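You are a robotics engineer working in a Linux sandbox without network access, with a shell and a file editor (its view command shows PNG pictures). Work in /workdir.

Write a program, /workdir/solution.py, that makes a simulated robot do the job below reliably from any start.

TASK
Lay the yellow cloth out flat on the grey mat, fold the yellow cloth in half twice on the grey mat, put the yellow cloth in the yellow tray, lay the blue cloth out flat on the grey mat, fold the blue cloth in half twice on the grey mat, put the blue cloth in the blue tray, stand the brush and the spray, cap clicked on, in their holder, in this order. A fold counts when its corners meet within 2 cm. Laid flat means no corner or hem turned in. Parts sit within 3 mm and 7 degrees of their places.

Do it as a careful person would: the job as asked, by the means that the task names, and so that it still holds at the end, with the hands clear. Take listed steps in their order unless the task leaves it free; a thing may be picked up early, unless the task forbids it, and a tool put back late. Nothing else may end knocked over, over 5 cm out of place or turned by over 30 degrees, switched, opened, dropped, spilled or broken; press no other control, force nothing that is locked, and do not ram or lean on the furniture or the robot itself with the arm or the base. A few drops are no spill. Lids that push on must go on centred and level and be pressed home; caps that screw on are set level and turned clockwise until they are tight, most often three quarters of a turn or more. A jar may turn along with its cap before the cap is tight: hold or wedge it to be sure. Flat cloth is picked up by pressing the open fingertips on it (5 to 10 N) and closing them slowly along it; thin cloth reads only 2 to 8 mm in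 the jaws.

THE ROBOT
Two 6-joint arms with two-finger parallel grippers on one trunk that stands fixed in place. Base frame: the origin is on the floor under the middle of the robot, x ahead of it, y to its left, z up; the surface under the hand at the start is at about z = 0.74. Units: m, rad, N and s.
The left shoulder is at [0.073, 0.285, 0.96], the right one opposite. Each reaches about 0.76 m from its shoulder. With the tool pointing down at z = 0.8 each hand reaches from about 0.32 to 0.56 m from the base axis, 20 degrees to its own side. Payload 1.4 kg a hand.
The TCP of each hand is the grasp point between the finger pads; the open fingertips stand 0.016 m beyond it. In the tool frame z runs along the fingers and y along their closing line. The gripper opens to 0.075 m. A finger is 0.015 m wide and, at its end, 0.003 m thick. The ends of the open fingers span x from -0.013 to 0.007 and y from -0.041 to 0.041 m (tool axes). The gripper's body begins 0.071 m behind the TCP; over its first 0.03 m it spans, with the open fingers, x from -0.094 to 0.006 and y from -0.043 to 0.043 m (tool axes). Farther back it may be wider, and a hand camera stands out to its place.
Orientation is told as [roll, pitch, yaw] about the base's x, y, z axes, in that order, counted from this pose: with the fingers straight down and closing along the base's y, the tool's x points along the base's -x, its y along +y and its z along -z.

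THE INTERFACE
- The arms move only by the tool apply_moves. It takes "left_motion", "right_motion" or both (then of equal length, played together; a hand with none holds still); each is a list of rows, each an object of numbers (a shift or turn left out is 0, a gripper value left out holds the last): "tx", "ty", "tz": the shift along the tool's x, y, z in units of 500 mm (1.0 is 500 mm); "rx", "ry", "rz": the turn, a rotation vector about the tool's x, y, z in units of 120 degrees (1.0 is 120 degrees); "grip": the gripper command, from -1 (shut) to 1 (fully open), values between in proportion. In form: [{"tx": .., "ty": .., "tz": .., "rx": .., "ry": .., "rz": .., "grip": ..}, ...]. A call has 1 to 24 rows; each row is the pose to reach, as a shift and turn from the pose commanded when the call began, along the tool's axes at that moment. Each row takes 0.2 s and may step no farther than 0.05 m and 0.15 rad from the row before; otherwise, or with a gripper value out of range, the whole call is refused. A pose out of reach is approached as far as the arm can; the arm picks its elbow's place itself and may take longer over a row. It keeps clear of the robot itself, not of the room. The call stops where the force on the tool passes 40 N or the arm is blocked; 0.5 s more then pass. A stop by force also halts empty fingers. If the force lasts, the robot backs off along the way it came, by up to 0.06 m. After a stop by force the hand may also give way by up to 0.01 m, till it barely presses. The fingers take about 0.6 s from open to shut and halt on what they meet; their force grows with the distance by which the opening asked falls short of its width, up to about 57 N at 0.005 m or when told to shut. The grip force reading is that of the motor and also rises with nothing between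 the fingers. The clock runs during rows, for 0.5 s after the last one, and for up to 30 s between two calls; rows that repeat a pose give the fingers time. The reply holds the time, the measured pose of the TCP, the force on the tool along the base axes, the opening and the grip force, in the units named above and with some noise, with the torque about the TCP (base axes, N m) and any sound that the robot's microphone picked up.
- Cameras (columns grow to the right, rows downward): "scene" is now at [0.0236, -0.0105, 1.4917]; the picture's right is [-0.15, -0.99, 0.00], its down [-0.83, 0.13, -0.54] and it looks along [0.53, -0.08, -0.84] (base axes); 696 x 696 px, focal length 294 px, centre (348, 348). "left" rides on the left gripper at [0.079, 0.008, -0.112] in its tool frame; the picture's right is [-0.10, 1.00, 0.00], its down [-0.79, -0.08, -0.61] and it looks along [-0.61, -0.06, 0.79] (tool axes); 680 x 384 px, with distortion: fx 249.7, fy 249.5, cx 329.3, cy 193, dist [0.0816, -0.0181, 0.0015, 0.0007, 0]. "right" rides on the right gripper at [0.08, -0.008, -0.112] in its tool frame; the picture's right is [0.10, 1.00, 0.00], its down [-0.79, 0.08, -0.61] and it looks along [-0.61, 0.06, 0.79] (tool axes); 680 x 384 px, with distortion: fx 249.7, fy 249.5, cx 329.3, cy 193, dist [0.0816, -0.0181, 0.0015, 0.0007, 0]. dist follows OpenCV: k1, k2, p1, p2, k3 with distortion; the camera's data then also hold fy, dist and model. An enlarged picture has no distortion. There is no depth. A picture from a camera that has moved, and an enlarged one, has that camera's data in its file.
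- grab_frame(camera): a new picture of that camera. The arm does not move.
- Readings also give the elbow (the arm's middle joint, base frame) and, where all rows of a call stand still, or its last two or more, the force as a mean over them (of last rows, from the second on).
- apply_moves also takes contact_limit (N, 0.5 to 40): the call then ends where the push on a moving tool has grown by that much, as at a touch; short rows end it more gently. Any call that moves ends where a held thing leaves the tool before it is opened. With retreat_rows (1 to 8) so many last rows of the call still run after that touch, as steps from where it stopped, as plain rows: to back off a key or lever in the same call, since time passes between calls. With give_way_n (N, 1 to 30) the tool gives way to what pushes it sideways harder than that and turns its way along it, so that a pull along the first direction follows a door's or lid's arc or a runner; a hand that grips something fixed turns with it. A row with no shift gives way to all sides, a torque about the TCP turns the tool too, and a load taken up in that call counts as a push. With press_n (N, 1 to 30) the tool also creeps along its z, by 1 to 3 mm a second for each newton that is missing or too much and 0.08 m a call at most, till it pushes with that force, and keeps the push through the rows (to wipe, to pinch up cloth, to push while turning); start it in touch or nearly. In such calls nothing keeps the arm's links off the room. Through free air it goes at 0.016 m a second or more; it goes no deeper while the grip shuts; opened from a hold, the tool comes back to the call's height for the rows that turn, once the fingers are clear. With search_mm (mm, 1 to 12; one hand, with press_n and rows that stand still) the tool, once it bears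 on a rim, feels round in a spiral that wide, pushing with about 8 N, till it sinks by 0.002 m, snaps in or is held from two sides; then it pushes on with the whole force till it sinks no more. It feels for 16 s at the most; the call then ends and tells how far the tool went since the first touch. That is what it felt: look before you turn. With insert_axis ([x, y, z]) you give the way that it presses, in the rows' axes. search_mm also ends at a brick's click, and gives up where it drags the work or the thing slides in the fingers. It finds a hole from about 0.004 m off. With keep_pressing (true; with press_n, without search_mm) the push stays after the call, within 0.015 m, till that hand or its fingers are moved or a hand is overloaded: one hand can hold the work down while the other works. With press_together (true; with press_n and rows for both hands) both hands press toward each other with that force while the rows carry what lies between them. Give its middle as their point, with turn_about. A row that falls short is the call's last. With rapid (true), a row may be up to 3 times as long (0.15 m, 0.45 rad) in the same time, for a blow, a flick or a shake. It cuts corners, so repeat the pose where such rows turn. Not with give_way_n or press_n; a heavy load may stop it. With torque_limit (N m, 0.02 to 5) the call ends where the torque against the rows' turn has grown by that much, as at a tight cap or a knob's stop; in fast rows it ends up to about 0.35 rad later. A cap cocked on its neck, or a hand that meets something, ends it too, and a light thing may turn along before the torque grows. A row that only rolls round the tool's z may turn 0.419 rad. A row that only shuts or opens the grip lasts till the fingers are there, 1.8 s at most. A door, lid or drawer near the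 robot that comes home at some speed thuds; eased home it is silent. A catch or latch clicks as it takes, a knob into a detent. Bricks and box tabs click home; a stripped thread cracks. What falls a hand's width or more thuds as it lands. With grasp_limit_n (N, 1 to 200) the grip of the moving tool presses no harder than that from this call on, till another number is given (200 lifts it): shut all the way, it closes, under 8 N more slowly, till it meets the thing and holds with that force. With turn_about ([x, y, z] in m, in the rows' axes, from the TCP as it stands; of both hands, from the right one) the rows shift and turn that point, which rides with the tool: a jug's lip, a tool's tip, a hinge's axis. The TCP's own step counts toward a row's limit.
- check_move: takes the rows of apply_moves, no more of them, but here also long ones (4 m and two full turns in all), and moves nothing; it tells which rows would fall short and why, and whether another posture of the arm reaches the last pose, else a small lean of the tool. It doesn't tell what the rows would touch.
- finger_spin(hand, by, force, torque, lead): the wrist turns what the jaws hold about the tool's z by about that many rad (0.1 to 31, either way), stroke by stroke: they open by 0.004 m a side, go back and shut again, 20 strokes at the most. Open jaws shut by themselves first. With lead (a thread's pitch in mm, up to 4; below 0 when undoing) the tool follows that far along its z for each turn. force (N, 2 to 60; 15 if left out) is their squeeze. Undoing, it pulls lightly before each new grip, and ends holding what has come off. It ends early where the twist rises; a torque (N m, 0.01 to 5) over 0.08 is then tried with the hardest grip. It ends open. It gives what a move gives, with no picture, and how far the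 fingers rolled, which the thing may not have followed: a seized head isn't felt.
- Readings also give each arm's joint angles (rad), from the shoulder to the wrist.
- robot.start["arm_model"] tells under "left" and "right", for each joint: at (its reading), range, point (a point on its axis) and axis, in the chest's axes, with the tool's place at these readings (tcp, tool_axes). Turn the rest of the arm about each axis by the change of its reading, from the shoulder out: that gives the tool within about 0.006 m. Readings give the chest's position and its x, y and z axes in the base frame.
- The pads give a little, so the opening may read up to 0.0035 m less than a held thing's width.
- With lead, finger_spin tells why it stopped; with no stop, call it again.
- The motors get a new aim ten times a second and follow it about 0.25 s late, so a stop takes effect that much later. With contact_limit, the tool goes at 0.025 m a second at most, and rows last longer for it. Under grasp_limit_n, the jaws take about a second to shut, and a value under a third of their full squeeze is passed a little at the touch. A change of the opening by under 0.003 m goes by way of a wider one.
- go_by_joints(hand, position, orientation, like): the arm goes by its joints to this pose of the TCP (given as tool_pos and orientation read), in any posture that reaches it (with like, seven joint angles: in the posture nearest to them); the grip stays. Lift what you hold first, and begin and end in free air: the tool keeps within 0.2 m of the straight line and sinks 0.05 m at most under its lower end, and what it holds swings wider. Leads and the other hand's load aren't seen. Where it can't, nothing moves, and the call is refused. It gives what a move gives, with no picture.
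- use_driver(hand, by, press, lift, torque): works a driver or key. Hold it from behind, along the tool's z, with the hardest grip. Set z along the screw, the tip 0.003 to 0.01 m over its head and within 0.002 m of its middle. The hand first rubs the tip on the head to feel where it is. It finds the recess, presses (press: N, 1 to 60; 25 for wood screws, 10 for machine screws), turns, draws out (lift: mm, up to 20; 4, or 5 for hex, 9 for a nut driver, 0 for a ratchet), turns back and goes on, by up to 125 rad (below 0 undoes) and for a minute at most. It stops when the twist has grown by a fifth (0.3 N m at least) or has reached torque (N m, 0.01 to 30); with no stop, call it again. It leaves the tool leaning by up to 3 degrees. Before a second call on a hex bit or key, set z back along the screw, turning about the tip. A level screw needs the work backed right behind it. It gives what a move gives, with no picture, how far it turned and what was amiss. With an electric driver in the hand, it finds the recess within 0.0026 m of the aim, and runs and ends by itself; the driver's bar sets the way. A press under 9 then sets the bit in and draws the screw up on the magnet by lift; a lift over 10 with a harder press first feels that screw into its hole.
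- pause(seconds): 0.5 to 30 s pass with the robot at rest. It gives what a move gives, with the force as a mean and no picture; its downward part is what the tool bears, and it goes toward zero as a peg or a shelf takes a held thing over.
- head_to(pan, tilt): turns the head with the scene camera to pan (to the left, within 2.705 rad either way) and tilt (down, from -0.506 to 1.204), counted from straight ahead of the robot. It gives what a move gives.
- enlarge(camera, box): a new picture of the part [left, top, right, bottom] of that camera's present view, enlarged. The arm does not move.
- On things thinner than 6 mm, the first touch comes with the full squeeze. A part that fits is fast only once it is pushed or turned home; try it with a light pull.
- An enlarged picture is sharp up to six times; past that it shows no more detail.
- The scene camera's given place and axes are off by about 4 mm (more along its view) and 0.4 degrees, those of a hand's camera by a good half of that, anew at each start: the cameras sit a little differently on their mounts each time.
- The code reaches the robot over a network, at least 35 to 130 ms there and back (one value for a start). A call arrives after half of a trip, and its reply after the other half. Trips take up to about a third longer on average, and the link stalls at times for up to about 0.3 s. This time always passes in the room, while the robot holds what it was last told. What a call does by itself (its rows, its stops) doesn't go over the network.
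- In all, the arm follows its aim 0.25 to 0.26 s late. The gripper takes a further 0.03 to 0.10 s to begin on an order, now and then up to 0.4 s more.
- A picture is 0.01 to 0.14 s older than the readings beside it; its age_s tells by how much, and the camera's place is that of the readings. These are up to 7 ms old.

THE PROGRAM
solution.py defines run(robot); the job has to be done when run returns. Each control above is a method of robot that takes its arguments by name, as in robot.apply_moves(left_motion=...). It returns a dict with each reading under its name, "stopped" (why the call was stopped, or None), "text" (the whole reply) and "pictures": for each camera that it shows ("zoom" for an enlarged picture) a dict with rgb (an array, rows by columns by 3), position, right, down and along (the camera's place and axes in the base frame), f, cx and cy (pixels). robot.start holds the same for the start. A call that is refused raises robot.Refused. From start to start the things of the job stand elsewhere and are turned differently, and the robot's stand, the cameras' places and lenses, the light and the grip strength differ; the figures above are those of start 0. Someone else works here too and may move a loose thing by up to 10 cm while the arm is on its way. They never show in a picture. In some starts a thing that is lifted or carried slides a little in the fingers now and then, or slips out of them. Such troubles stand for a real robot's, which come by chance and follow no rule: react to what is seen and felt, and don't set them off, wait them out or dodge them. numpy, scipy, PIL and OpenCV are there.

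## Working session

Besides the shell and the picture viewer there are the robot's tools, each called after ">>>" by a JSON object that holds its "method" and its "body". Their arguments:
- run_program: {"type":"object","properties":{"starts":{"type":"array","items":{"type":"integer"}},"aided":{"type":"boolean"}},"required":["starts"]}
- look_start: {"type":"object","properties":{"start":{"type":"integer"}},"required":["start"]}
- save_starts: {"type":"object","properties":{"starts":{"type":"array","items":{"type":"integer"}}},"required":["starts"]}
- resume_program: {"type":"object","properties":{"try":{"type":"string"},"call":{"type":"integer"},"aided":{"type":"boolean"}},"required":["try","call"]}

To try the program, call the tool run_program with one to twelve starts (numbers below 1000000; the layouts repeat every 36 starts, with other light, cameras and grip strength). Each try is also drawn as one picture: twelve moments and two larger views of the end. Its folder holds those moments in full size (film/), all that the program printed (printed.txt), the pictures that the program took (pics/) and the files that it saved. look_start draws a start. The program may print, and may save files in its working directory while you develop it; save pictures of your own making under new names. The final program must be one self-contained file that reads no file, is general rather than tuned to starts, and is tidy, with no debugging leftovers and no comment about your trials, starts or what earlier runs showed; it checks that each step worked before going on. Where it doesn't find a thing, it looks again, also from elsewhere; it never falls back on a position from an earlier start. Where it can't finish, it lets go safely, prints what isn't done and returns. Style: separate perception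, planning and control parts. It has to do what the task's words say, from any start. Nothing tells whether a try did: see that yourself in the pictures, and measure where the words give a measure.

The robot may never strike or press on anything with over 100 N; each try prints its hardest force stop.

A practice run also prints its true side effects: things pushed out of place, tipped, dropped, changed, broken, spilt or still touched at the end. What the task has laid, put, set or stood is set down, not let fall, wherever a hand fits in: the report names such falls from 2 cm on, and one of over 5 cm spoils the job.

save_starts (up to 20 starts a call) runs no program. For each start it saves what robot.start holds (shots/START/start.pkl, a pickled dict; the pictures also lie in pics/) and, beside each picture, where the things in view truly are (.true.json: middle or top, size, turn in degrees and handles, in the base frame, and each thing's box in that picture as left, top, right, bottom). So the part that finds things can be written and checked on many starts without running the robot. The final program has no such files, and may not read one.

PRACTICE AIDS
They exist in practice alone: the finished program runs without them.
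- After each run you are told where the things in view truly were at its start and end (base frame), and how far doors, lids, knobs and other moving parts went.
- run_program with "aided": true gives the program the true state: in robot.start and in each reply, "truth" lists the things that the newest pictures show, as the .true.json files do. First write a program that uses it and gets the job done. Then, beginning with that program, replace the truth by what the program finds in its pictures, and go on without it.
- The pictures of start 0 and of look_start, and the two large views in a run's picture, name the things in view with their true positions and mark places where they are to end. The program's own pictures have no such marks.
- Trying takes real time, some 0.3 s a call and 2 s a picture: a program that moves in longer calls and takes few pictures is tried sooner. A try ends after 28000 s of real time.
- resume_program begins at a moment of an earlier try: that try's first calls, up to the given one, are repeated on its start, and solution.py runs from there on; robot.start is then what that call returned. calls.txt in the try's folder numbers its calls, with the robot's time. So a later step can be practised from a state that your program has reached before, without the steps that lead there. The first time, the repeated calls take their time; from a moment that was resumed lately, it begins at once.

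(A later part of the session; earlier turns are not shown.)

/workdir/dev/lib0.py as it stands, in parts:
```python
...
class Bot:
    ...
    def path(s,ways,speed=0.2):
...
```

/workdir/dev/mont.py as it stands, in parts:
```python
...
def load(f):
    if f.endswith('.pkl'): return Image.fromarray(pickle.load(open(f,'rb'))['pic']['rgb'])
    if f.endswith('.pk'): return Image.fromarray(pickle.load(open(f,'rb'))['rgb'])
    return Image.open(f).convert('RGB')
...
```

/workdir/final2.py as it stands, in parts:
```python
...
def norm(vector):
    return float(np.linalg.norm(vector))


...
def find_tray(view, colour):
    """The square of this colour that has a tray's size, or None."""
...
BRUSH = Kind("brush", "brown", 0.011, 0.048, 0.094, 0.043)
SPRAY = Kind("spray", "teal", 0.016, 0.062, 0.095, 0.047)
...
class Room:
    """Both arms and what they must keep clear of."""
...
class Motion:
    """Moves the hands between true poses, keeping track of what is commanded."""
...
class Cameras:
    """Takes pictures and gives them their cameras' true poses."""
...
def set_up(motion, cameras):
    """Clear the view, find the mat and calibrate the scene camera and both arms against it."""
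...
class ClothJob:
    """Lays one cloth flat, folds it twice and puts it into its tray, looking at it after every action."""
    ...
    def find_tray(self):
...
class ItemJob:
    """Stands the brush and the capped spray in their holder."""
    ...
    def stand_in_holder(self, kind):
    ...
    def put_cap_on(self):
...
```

View /tmp/a.png

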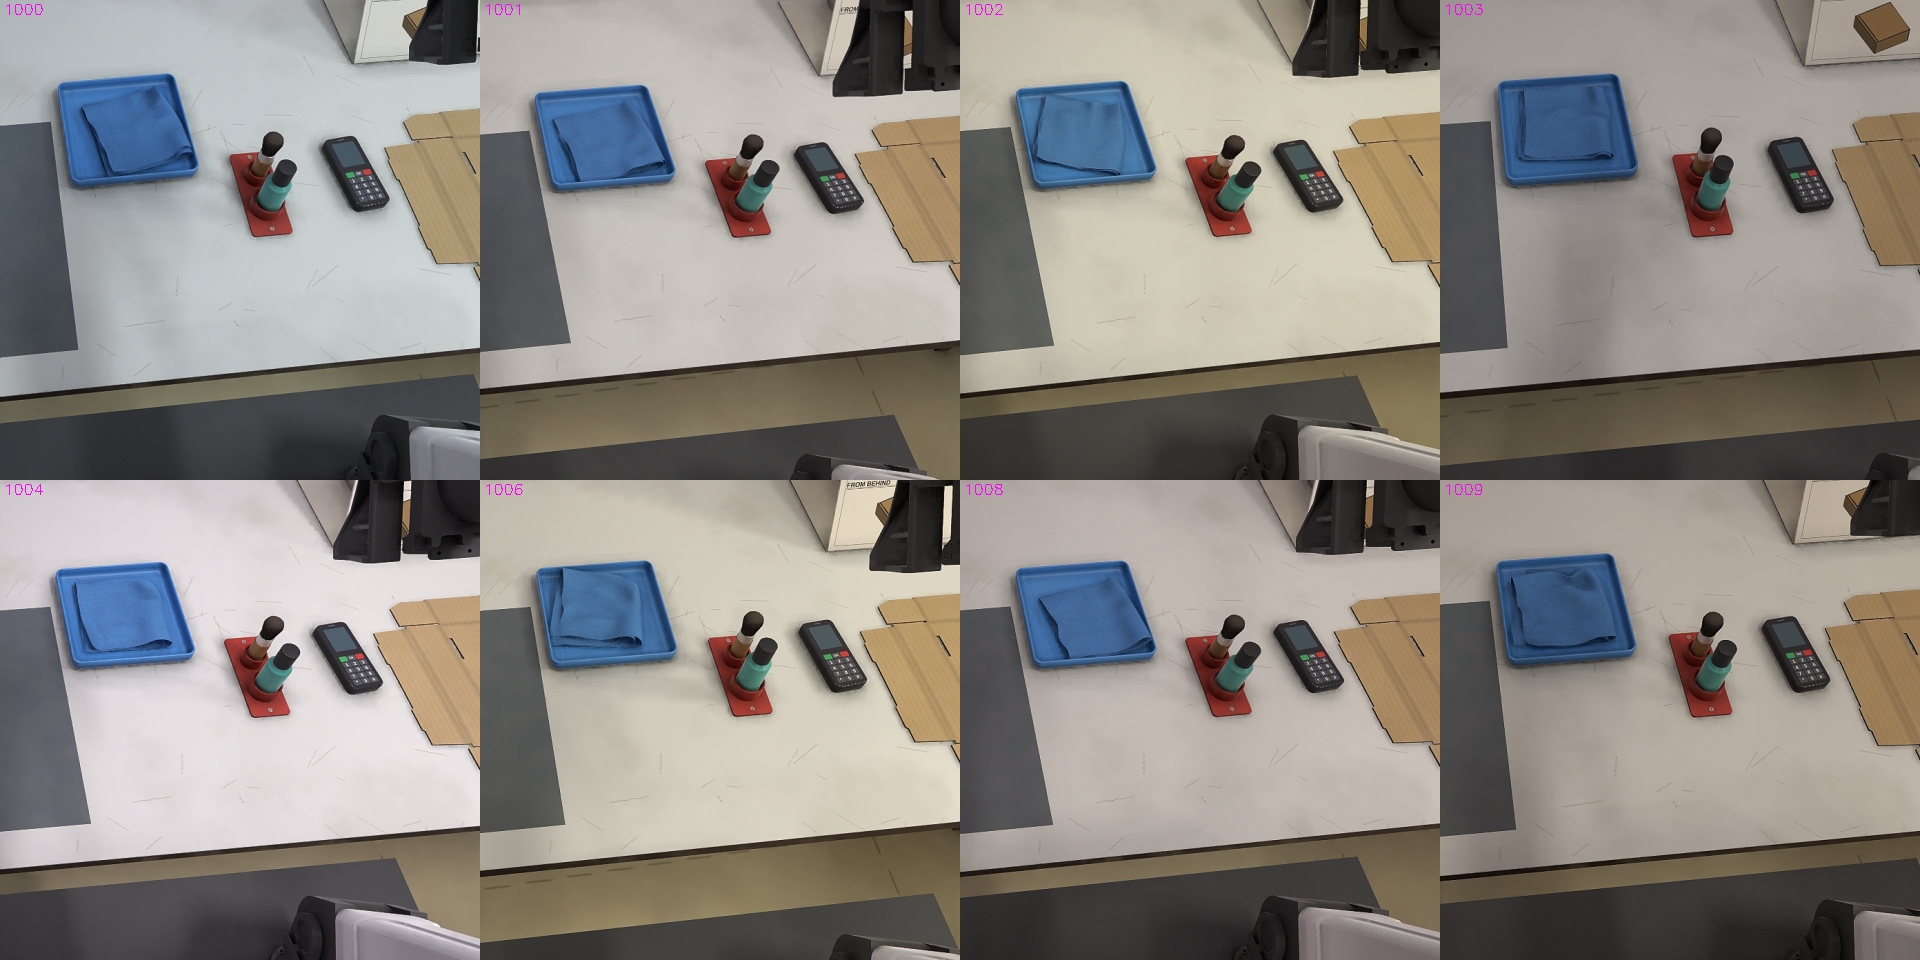

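View /tmp/b.png

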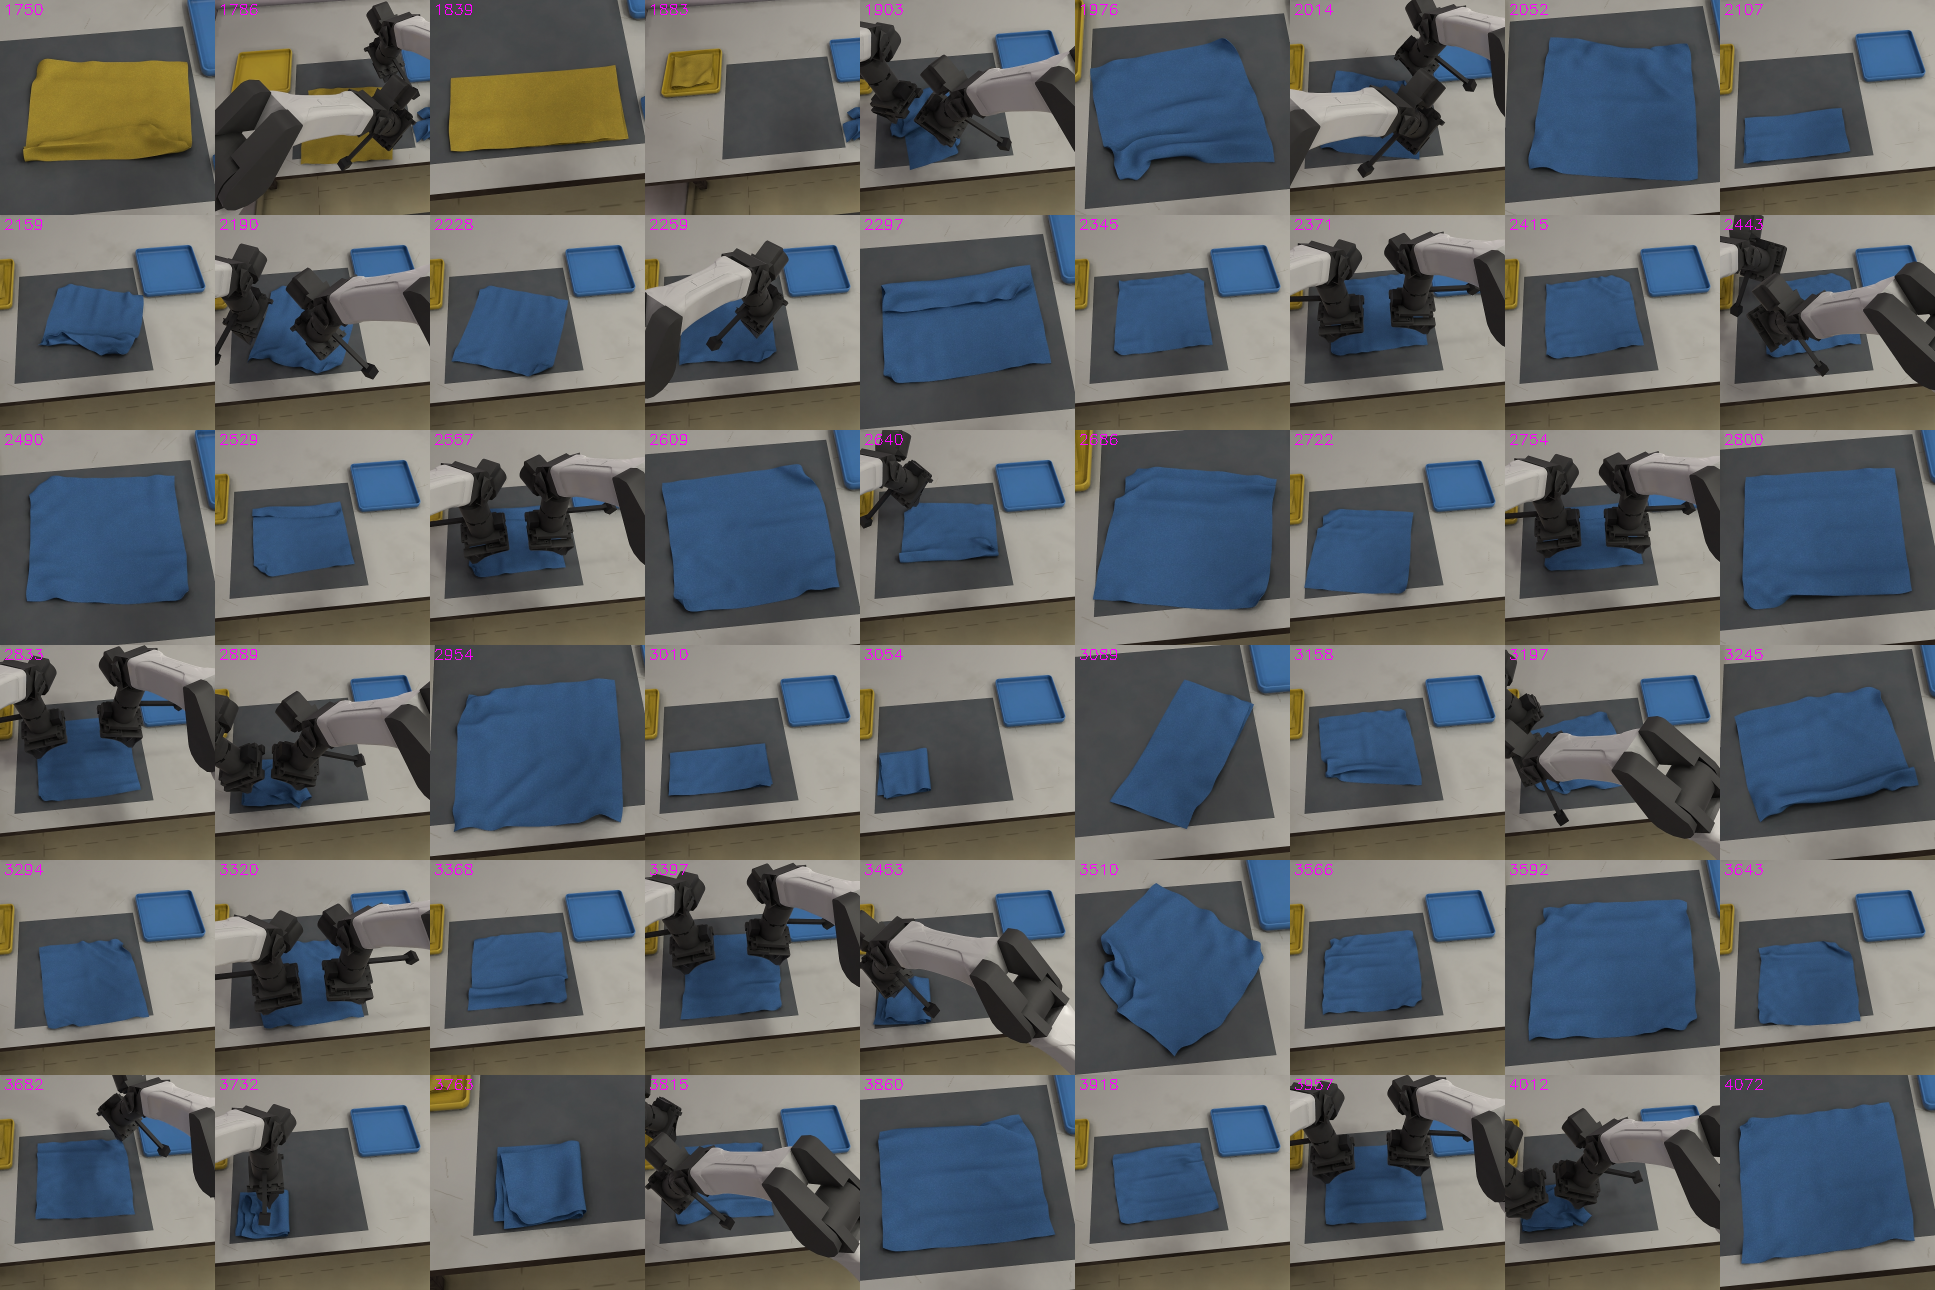

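```bash
cd /workdir; sed -n '/    def find_tray(self/,/^    def [a-z_]*(self/p' src/80_clothjob.py | head -30; python3 - <<'EOF'
import glob, json, os, numpy as np, cv2
def scenes(n):
    out=[]
    for f in sorted(glob.glob(f'runs/085_start{n}/pics/*_zoom.json'), key=lambda f:int(os.path.basename(f).split('_')[0])):
        d=json.load(open(f))
        if d['position'][2]>1.4: out.append((f[:-4]+'png',d))
    return out
def proj(d,P):
    Q=P-np.array(d['position']); z=Q@np.array(d['along'])
    return np.stack([d['cx']+d['f']*(Q@np.array(d['right']))/z, d['cy']+d['f']*(Q@np.array(d['down']))/z],-1)
def back(d,u,v,z=0.75):
    r=np.array(d['along'])+(u-d['cx'])/d['f']*np.array(d['right'])+(v-d['cy'])/d['f']*np.array(d['down']); p=np.array(d['position'])
    return p+r*(z-p[2])/r[2]
def top(f,d,c,label):
    im=cv2.imread(f); g=(np.arange(450)-225)/2500
    X,Y=np.meshgrid(c[0]-g,c[1]-g,indexing='ij'); uv=proj(d,np.stack([X,Y,0*X+0.749],-1)).astype(np.float32)
    o=cv2.remap(im,uv[...,0],uv[...,1],cv2.INTER_CUBIC); o=np.clip(o*(235/np.percentile(o[100:350,100:350].max(-1),98)),0,255).astype(np.uint8)
    cv2.line(o,(10,440),(60,440),(0,0,255),3); cv2.putText(o,label+' bar=2cm',(3,14),0,0.5,(255,0,255),1); return o
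from PIL import Image
Yc,Bc=[],[]
for n in (1000,1001,1002,1003,1004,1006,1008,1009):
    s=scenes(n); f,d=s[-1]; h=cv2.cvtColor(cv2.imread(f),cv2.COLOR_BGR2HSV)
    v,u=np.nonzero((abs(h[...,0].astype(int)-105)<10)&(h[...,1]>110)&(h[...,2]>70)); b=back(d,np.median(u),np.median(v)); y=b+[0,0.546,0]
    def covering(c):
        r=[]
        for f,d in s:
            W,H=Image.open(f).size; uv=proj(d,c+np.array([[a,e,0] for a in(-.07,.07) for e in(-.07,.07)]))
            if (uv>0).all() and (uv<[W,H]).all(): r.append((f,d))
        return r
    for c,L in ((b,Bc),(y,Yc)):
        r=covering(c); big=[x for x in r if x[1]['f']>1700]
        f,d=(big or r)[-1]; L.append(top(f,d,c,f'{n} {os.path.basename(f)[:4]}'))
A=Yc+Bc
cv2.imwrite('/tmp/a.png',np.vstack([np.hstack(A[k:k+4]) for k in range(0,16,4)]))
EOF
```

```text
    def find_tray(self):
        self.overview = self.survey()
        if not (self.tray and tray_is_at(self.overview, self.colour, self.tray)):
            self.tray = find_tray(self.overview, self.colour) or self.cameras.glance(lambda view: find_tray(view, self.colour))
            if not self.tray:
                raise Failed(f"the {self.colour} tray was not found")
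            self.room.things[self.colour + " tray"] = rim_balls(self.tray)
            self.trays[self.colour], self.empty, self.home = self.tray, None, self.home or self.tray
            DBG(' TRAY', self.colour, self.room.mat.offset(self.tray.middle).round(3), np.degrees(self.tray.yaw).round())

    def tray_view(self):
```

View /tmp/a.png

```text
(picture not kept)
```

```bash
cd /workdir; cat > /tmp/m.py <<'EOF'
import glob, json, os, numpy as np, cv2
from PIL import Image
def scenes(n):
    out=[]
    for f in sorted(glob.glob(f'runs/085_start{n}/pics/*_zoom.json'), key=lambda f:int(os.path.basename(f).split('_')[0])):
        d=json.load(open(f))
        if d['position'][2]>1.4: out.append((f[:-4]+'png',d,int(os.path.basename(f).split('_')[0])))
    return out
def proj(d,P):
    Q=P-np.array(d['position']); z=Q@np.array(d['along'])
    return np.stack([d['cx']+d['f']*(Q@np.array(d['right']))/z, d['cy']+d['f']*(Q@np.array(d['down']))/z],-1)
def back(d,u,v,z=0.75):
    r=np.array(d['along'])+(u-d['cx'])/d['f']*np.array(d['right'])+(v-d['cy'])/d['f']*np.array(d['down']); p=np.array(d['position'])
    return p+r*(z-p[2])/r[2]
def mid(x):
    W,H=Image.open(x[0]).size; return back(x[1],W/2,H/2,0.757)
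def top(x,label):
    f,d,_=x;c=mid(x);im=cv2.imread(f); g=(np.arange(480)-240)/2500
    X,Y=np.meshgrid(c[0]-g,c[1]-g,indexing='ij'); uv=proj(d,np.stack([X,Y,0*X+0.749],-1)).astype(np.float32)
    o=cv2.remap(im,uv[...,0],uv[...,1],cv2.INTER_CUBIC); o=np.clip(o*(235/np.percentile(o[100:350,100:350].max(-1),98)),0,255).astype(np.uint8)
    cv2.line(o,(10,470),(60,470),(0,0,255),3); cv2.putText(o,label+' bar=2cm',(3,14),0,0.5,(255,0,255),1); return o
A,B=[],[]
for n,k in ((1000,2568),(1003,943),(1006,716),(1009,1711)):
    s=[x for x in scenes(n) if x[2]<=k and x[1]['f']>1250]; t=s[-1]
    m=[x for x in s if np.linalg.norm(mid(x)-mid(t))>0.1][-1]
    A.append(top(m,f'{n} mat {m[2]}')); B.append(top(t,f'{n} tray {t[2]}'))
cv2.imwrite('/tmp/a.png',np.vstack([np.hstack(A),np.hstack(B)]))
EOF
python3 /tmp/m.py
cp final2.py solution.py; cat >> solution.py <<'EOF'


def run(robot):
    m = Motion(robot); c = Cameras(m); room = Room(m.arms, set_up(m, c)); items = ItemJob(m, c, room)
    for colour, side in (("yellow", 1), ("blue", -1)): ClothJob(m, c, room, colour, side).find_tray()
    items.ATTEMPTS = 3
    items.stand_in_holder(BRUSH); print('brush ok')
    items.put_cap_on(); print('cap ok')
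    items.stand_in_holder(SPRAY); print('spray ok')
EOF
```

```text
(no output)
```

View /tmp/a.png

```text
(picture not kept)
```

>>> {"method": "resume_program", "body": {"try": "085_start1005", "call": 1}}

```text
start 1005: the program crashed; ended at 172 s after 168 calls; force stops 0; side effects: none; picture: runs/088_start1005/film.png
truly, at the start (base frame, m): yellow cloth middle [0.454, 0.218, 0.754]; grey mat top [0.533, 0.01, 0.74], turned -90.0 degrees; yellow tray top [0.673, 0.282, 0.744], turned -90.0 degrees; blue cloth middle [0.446, -0.249, 0.755]; blue tray top [0.673, -0.262, 0.744], turned -90.0 degrees; screen spray middle [0.406, -0.541, 0.786], turned 23.0 degrees; dust brush middle [0.404, -0.405, 0.787], turned -143.0 degrees; spray cap middle [0.45, -0.46, 0.754], turned 66.0 degrees; parcel box right front ear middle [0.397, -0.701, 0.741], turned to -0.0 degrees (shut 90.0, open 0.0); parcel box inner wall middle [0.518, -0.648, 0.741], turned to -0.0 degrees (shut 90.0, open 0.0); parcel box right side middle [0.397, -0.793, 0.741], turned to 0.0 degrees (shut 90.0, open 0.0); parcel box wall top middle [0.518, -0.675, 0.741], turned to -0.0 degrees (shut 90.0, open 0.0); mended phone middle [0.568, -0.565, 0.748], turned -174.0 degrees; parcel box front wall middle [0.518, -0.703, 0.741], turned to -0.0 degrees (shut 90.0, open 0.0)
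truly, at the end (base frame, m): yellow cloth middle [0.454, 0.218, 0.754]; grey mat top [0.533, 0.01, 0.74], turned -90.0 degrees; yellow tray top [0.673, 0.282, 0.744], turned -90.0 degrees; blue cloth middle [0.446, -0.249, 0.755]; blue tray top [0.673, -0.262, 0.744], turned -90.0 degrees; screen spray middle [0.529, -0.202, 0.786], turned 36.0 degrees; dust brush middle [0.577, -0.43, 0.791], turned -140.0 degrees; spray cap middle [0.469, -0.405, 0.754], turned 80.0 degrees
truly, parts that move: parcel box right front ear turns from 90 (shut) to 0 (open) degrees: -0 at the start, -0 to -0 on the way, -0 at the end; parcel box inner wall turns from 90 (shut) to 0 (open) degrees: -0 at the start, -0 to -0 on the way, -0 at the end; parcel box right side turns from 90 (shut) to 0 (open) degrees: 0 at the start, 0 to 0 on the way, 0 at the end; parcel box wall top turns from 90 (shut) to 0 (open) degrees: -0 at the start, -0 to -0 on the way, -0 at the end; parcel box front wall turns from 90 (shut) to 0 (open) degrees: -0 at the start, -0 to -0 on the way, -0 at the end; parcel box left front ear turns from 90 (shut) to 0 (open) degrees: -0 at the start, -0 to -0 on the way, -0 at the end; parcel box left side turns from 90 (shut) to 0 (open) degrees: 0 at the start, 0 to 0 on the way, 0 at the end
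brush ok
Traceback (most recent call last):
  File "solution.py", line 3070, in run
    items.put_cap_on(); print('cap ok')
    ~~~~~~~~~~~~~~~~^^
  File "solution.py", line 3024, in put_cap_on
    raise Failed("the cap is not clicked on the spray")
<run_path>.Failed: the cap is not clicked on the spray
```

>>> {"method": "resume_program", "body": {"try": "085_start1002", "call": 1}}

```text
start 1002: the program ran to its end; ended at 129 s after 112 calls; force stops 0; side effects: none; picture: runs/089_start1002/film.png
truly, at the start (base frame, m): yellow cloth middle [0.335, 0.317, 0.754]; grey mat top [0.433, 0.01, 0.74], turned -90.0 degrees; yellow tray top [0.573, 0.282, 0.744], turned -90.0 degrees; blue cloth middle [0.4, -0.291, 0.752]; blue tray top [0.573, -0.262, 0.744], turned -90.0 degrees; screen spray middle [0.335, -0.52, 0.786], turned -145.0 degrees; dust brush middle [0.412, -0.391, 0.787], turned 94.0 degrees; spray cap middle [0.336, -0.46, 0.754], turned -121.0 degrees; parcel box right front ear middle [0.297, -0.701, 0.741], turned to -0.0 degrees (shut 90.0, open 0.0); parcel box inner wall middle [0.418, -0.648, 0.741], turned to -0.0 degrees (shut 90.0, open 0.0); mended phone middle [0.468, -0.565, 0.748], turned -174.0 degrees; parcel box wall top middle [0.418, -0.675, 0.741], turned to -0.0 degrees (shut 90.0, open 0.0); parcel box front wall middle [0.418, -0.703, 0.741], turned to -0.0 degrees (shut 90.0, open 0.0); parcel box right side middle [0.297, -0.793, 0.741], turned to 0.0 degrees (shut 90.0, open 0.0); yellow tray middle [0.573, 0.282, 0.75], turned -90.0 degrees; parcel box middle [0.418, -0.793, 0.741], turned -180.0 degrees
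truly, at the end (base frame, m): yellow cloth middle [0.335, 0.317, 0.754]; grey mat top [0.433, 0.01, 0.74], turned -90.0 degrees; yellow tray top [0.573, 0.282, 0.744], turned -90.0 degrees; blue cloth middle [0.4, -0.291, 0.752]; blue tray top [0.573, -0.262, 0.744], turned -90.0 degrees; screen spray middle [0.429, -0.43, 0.79], turned -126.0 degrees; dust brush middle [0.477, -0.43, 0.791], turned 126.0 degrees; spray cap middle [0.429, -0.43, 0.827], turned -96.0 degrees
truly, parts that move: parcel box right front ear turns from 90 (shut) to 0 (open) degrees: -0 at the start, -0 to -0 on the way, -0 at the end; parcel box inner wall turns from 90 (shut) to 0 (open) degrees: -0 at the start, -0 to -0 on the way, -0 at the end; parcel box wall top turns from 90 (shut) to 0 (open) degrees: -0 at the start, -0 to -0 on the way, -0 at the end; parcel box front wall turns from 90 (shut) to 0 (open) degrees: -0 at the start, -0 to -0 on the way, -0 at the end; parcel box right side turns from 90 (shut) to 0 (open) degrees: 0 at the start, 0 to 0 on the way, 0 at the end; parcel box left front ear turns from 90 (shut) to 0 (open) degrees: -0 at the start, -0 to -0 on the way, -0 at the end; parcel box left side turns from 90 (shut) to 0 (open) degrees: 0 at the start, 0 to 0 on the way, 0 at the end
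brush ok
cap ok
spray ok
```

```bash
cd /workdir; cp final2.py solution.py; python3 -c "import solution; print(solution.run)"; grep -c "^def run" solution.py; grep -n "DBG\|#DEV\|SAVE(\|truth\|open(" solution.py | head; wc -l solution.py
```

```text
<function run at 0x7f7a46d75800>
1
3062 solution.py
```

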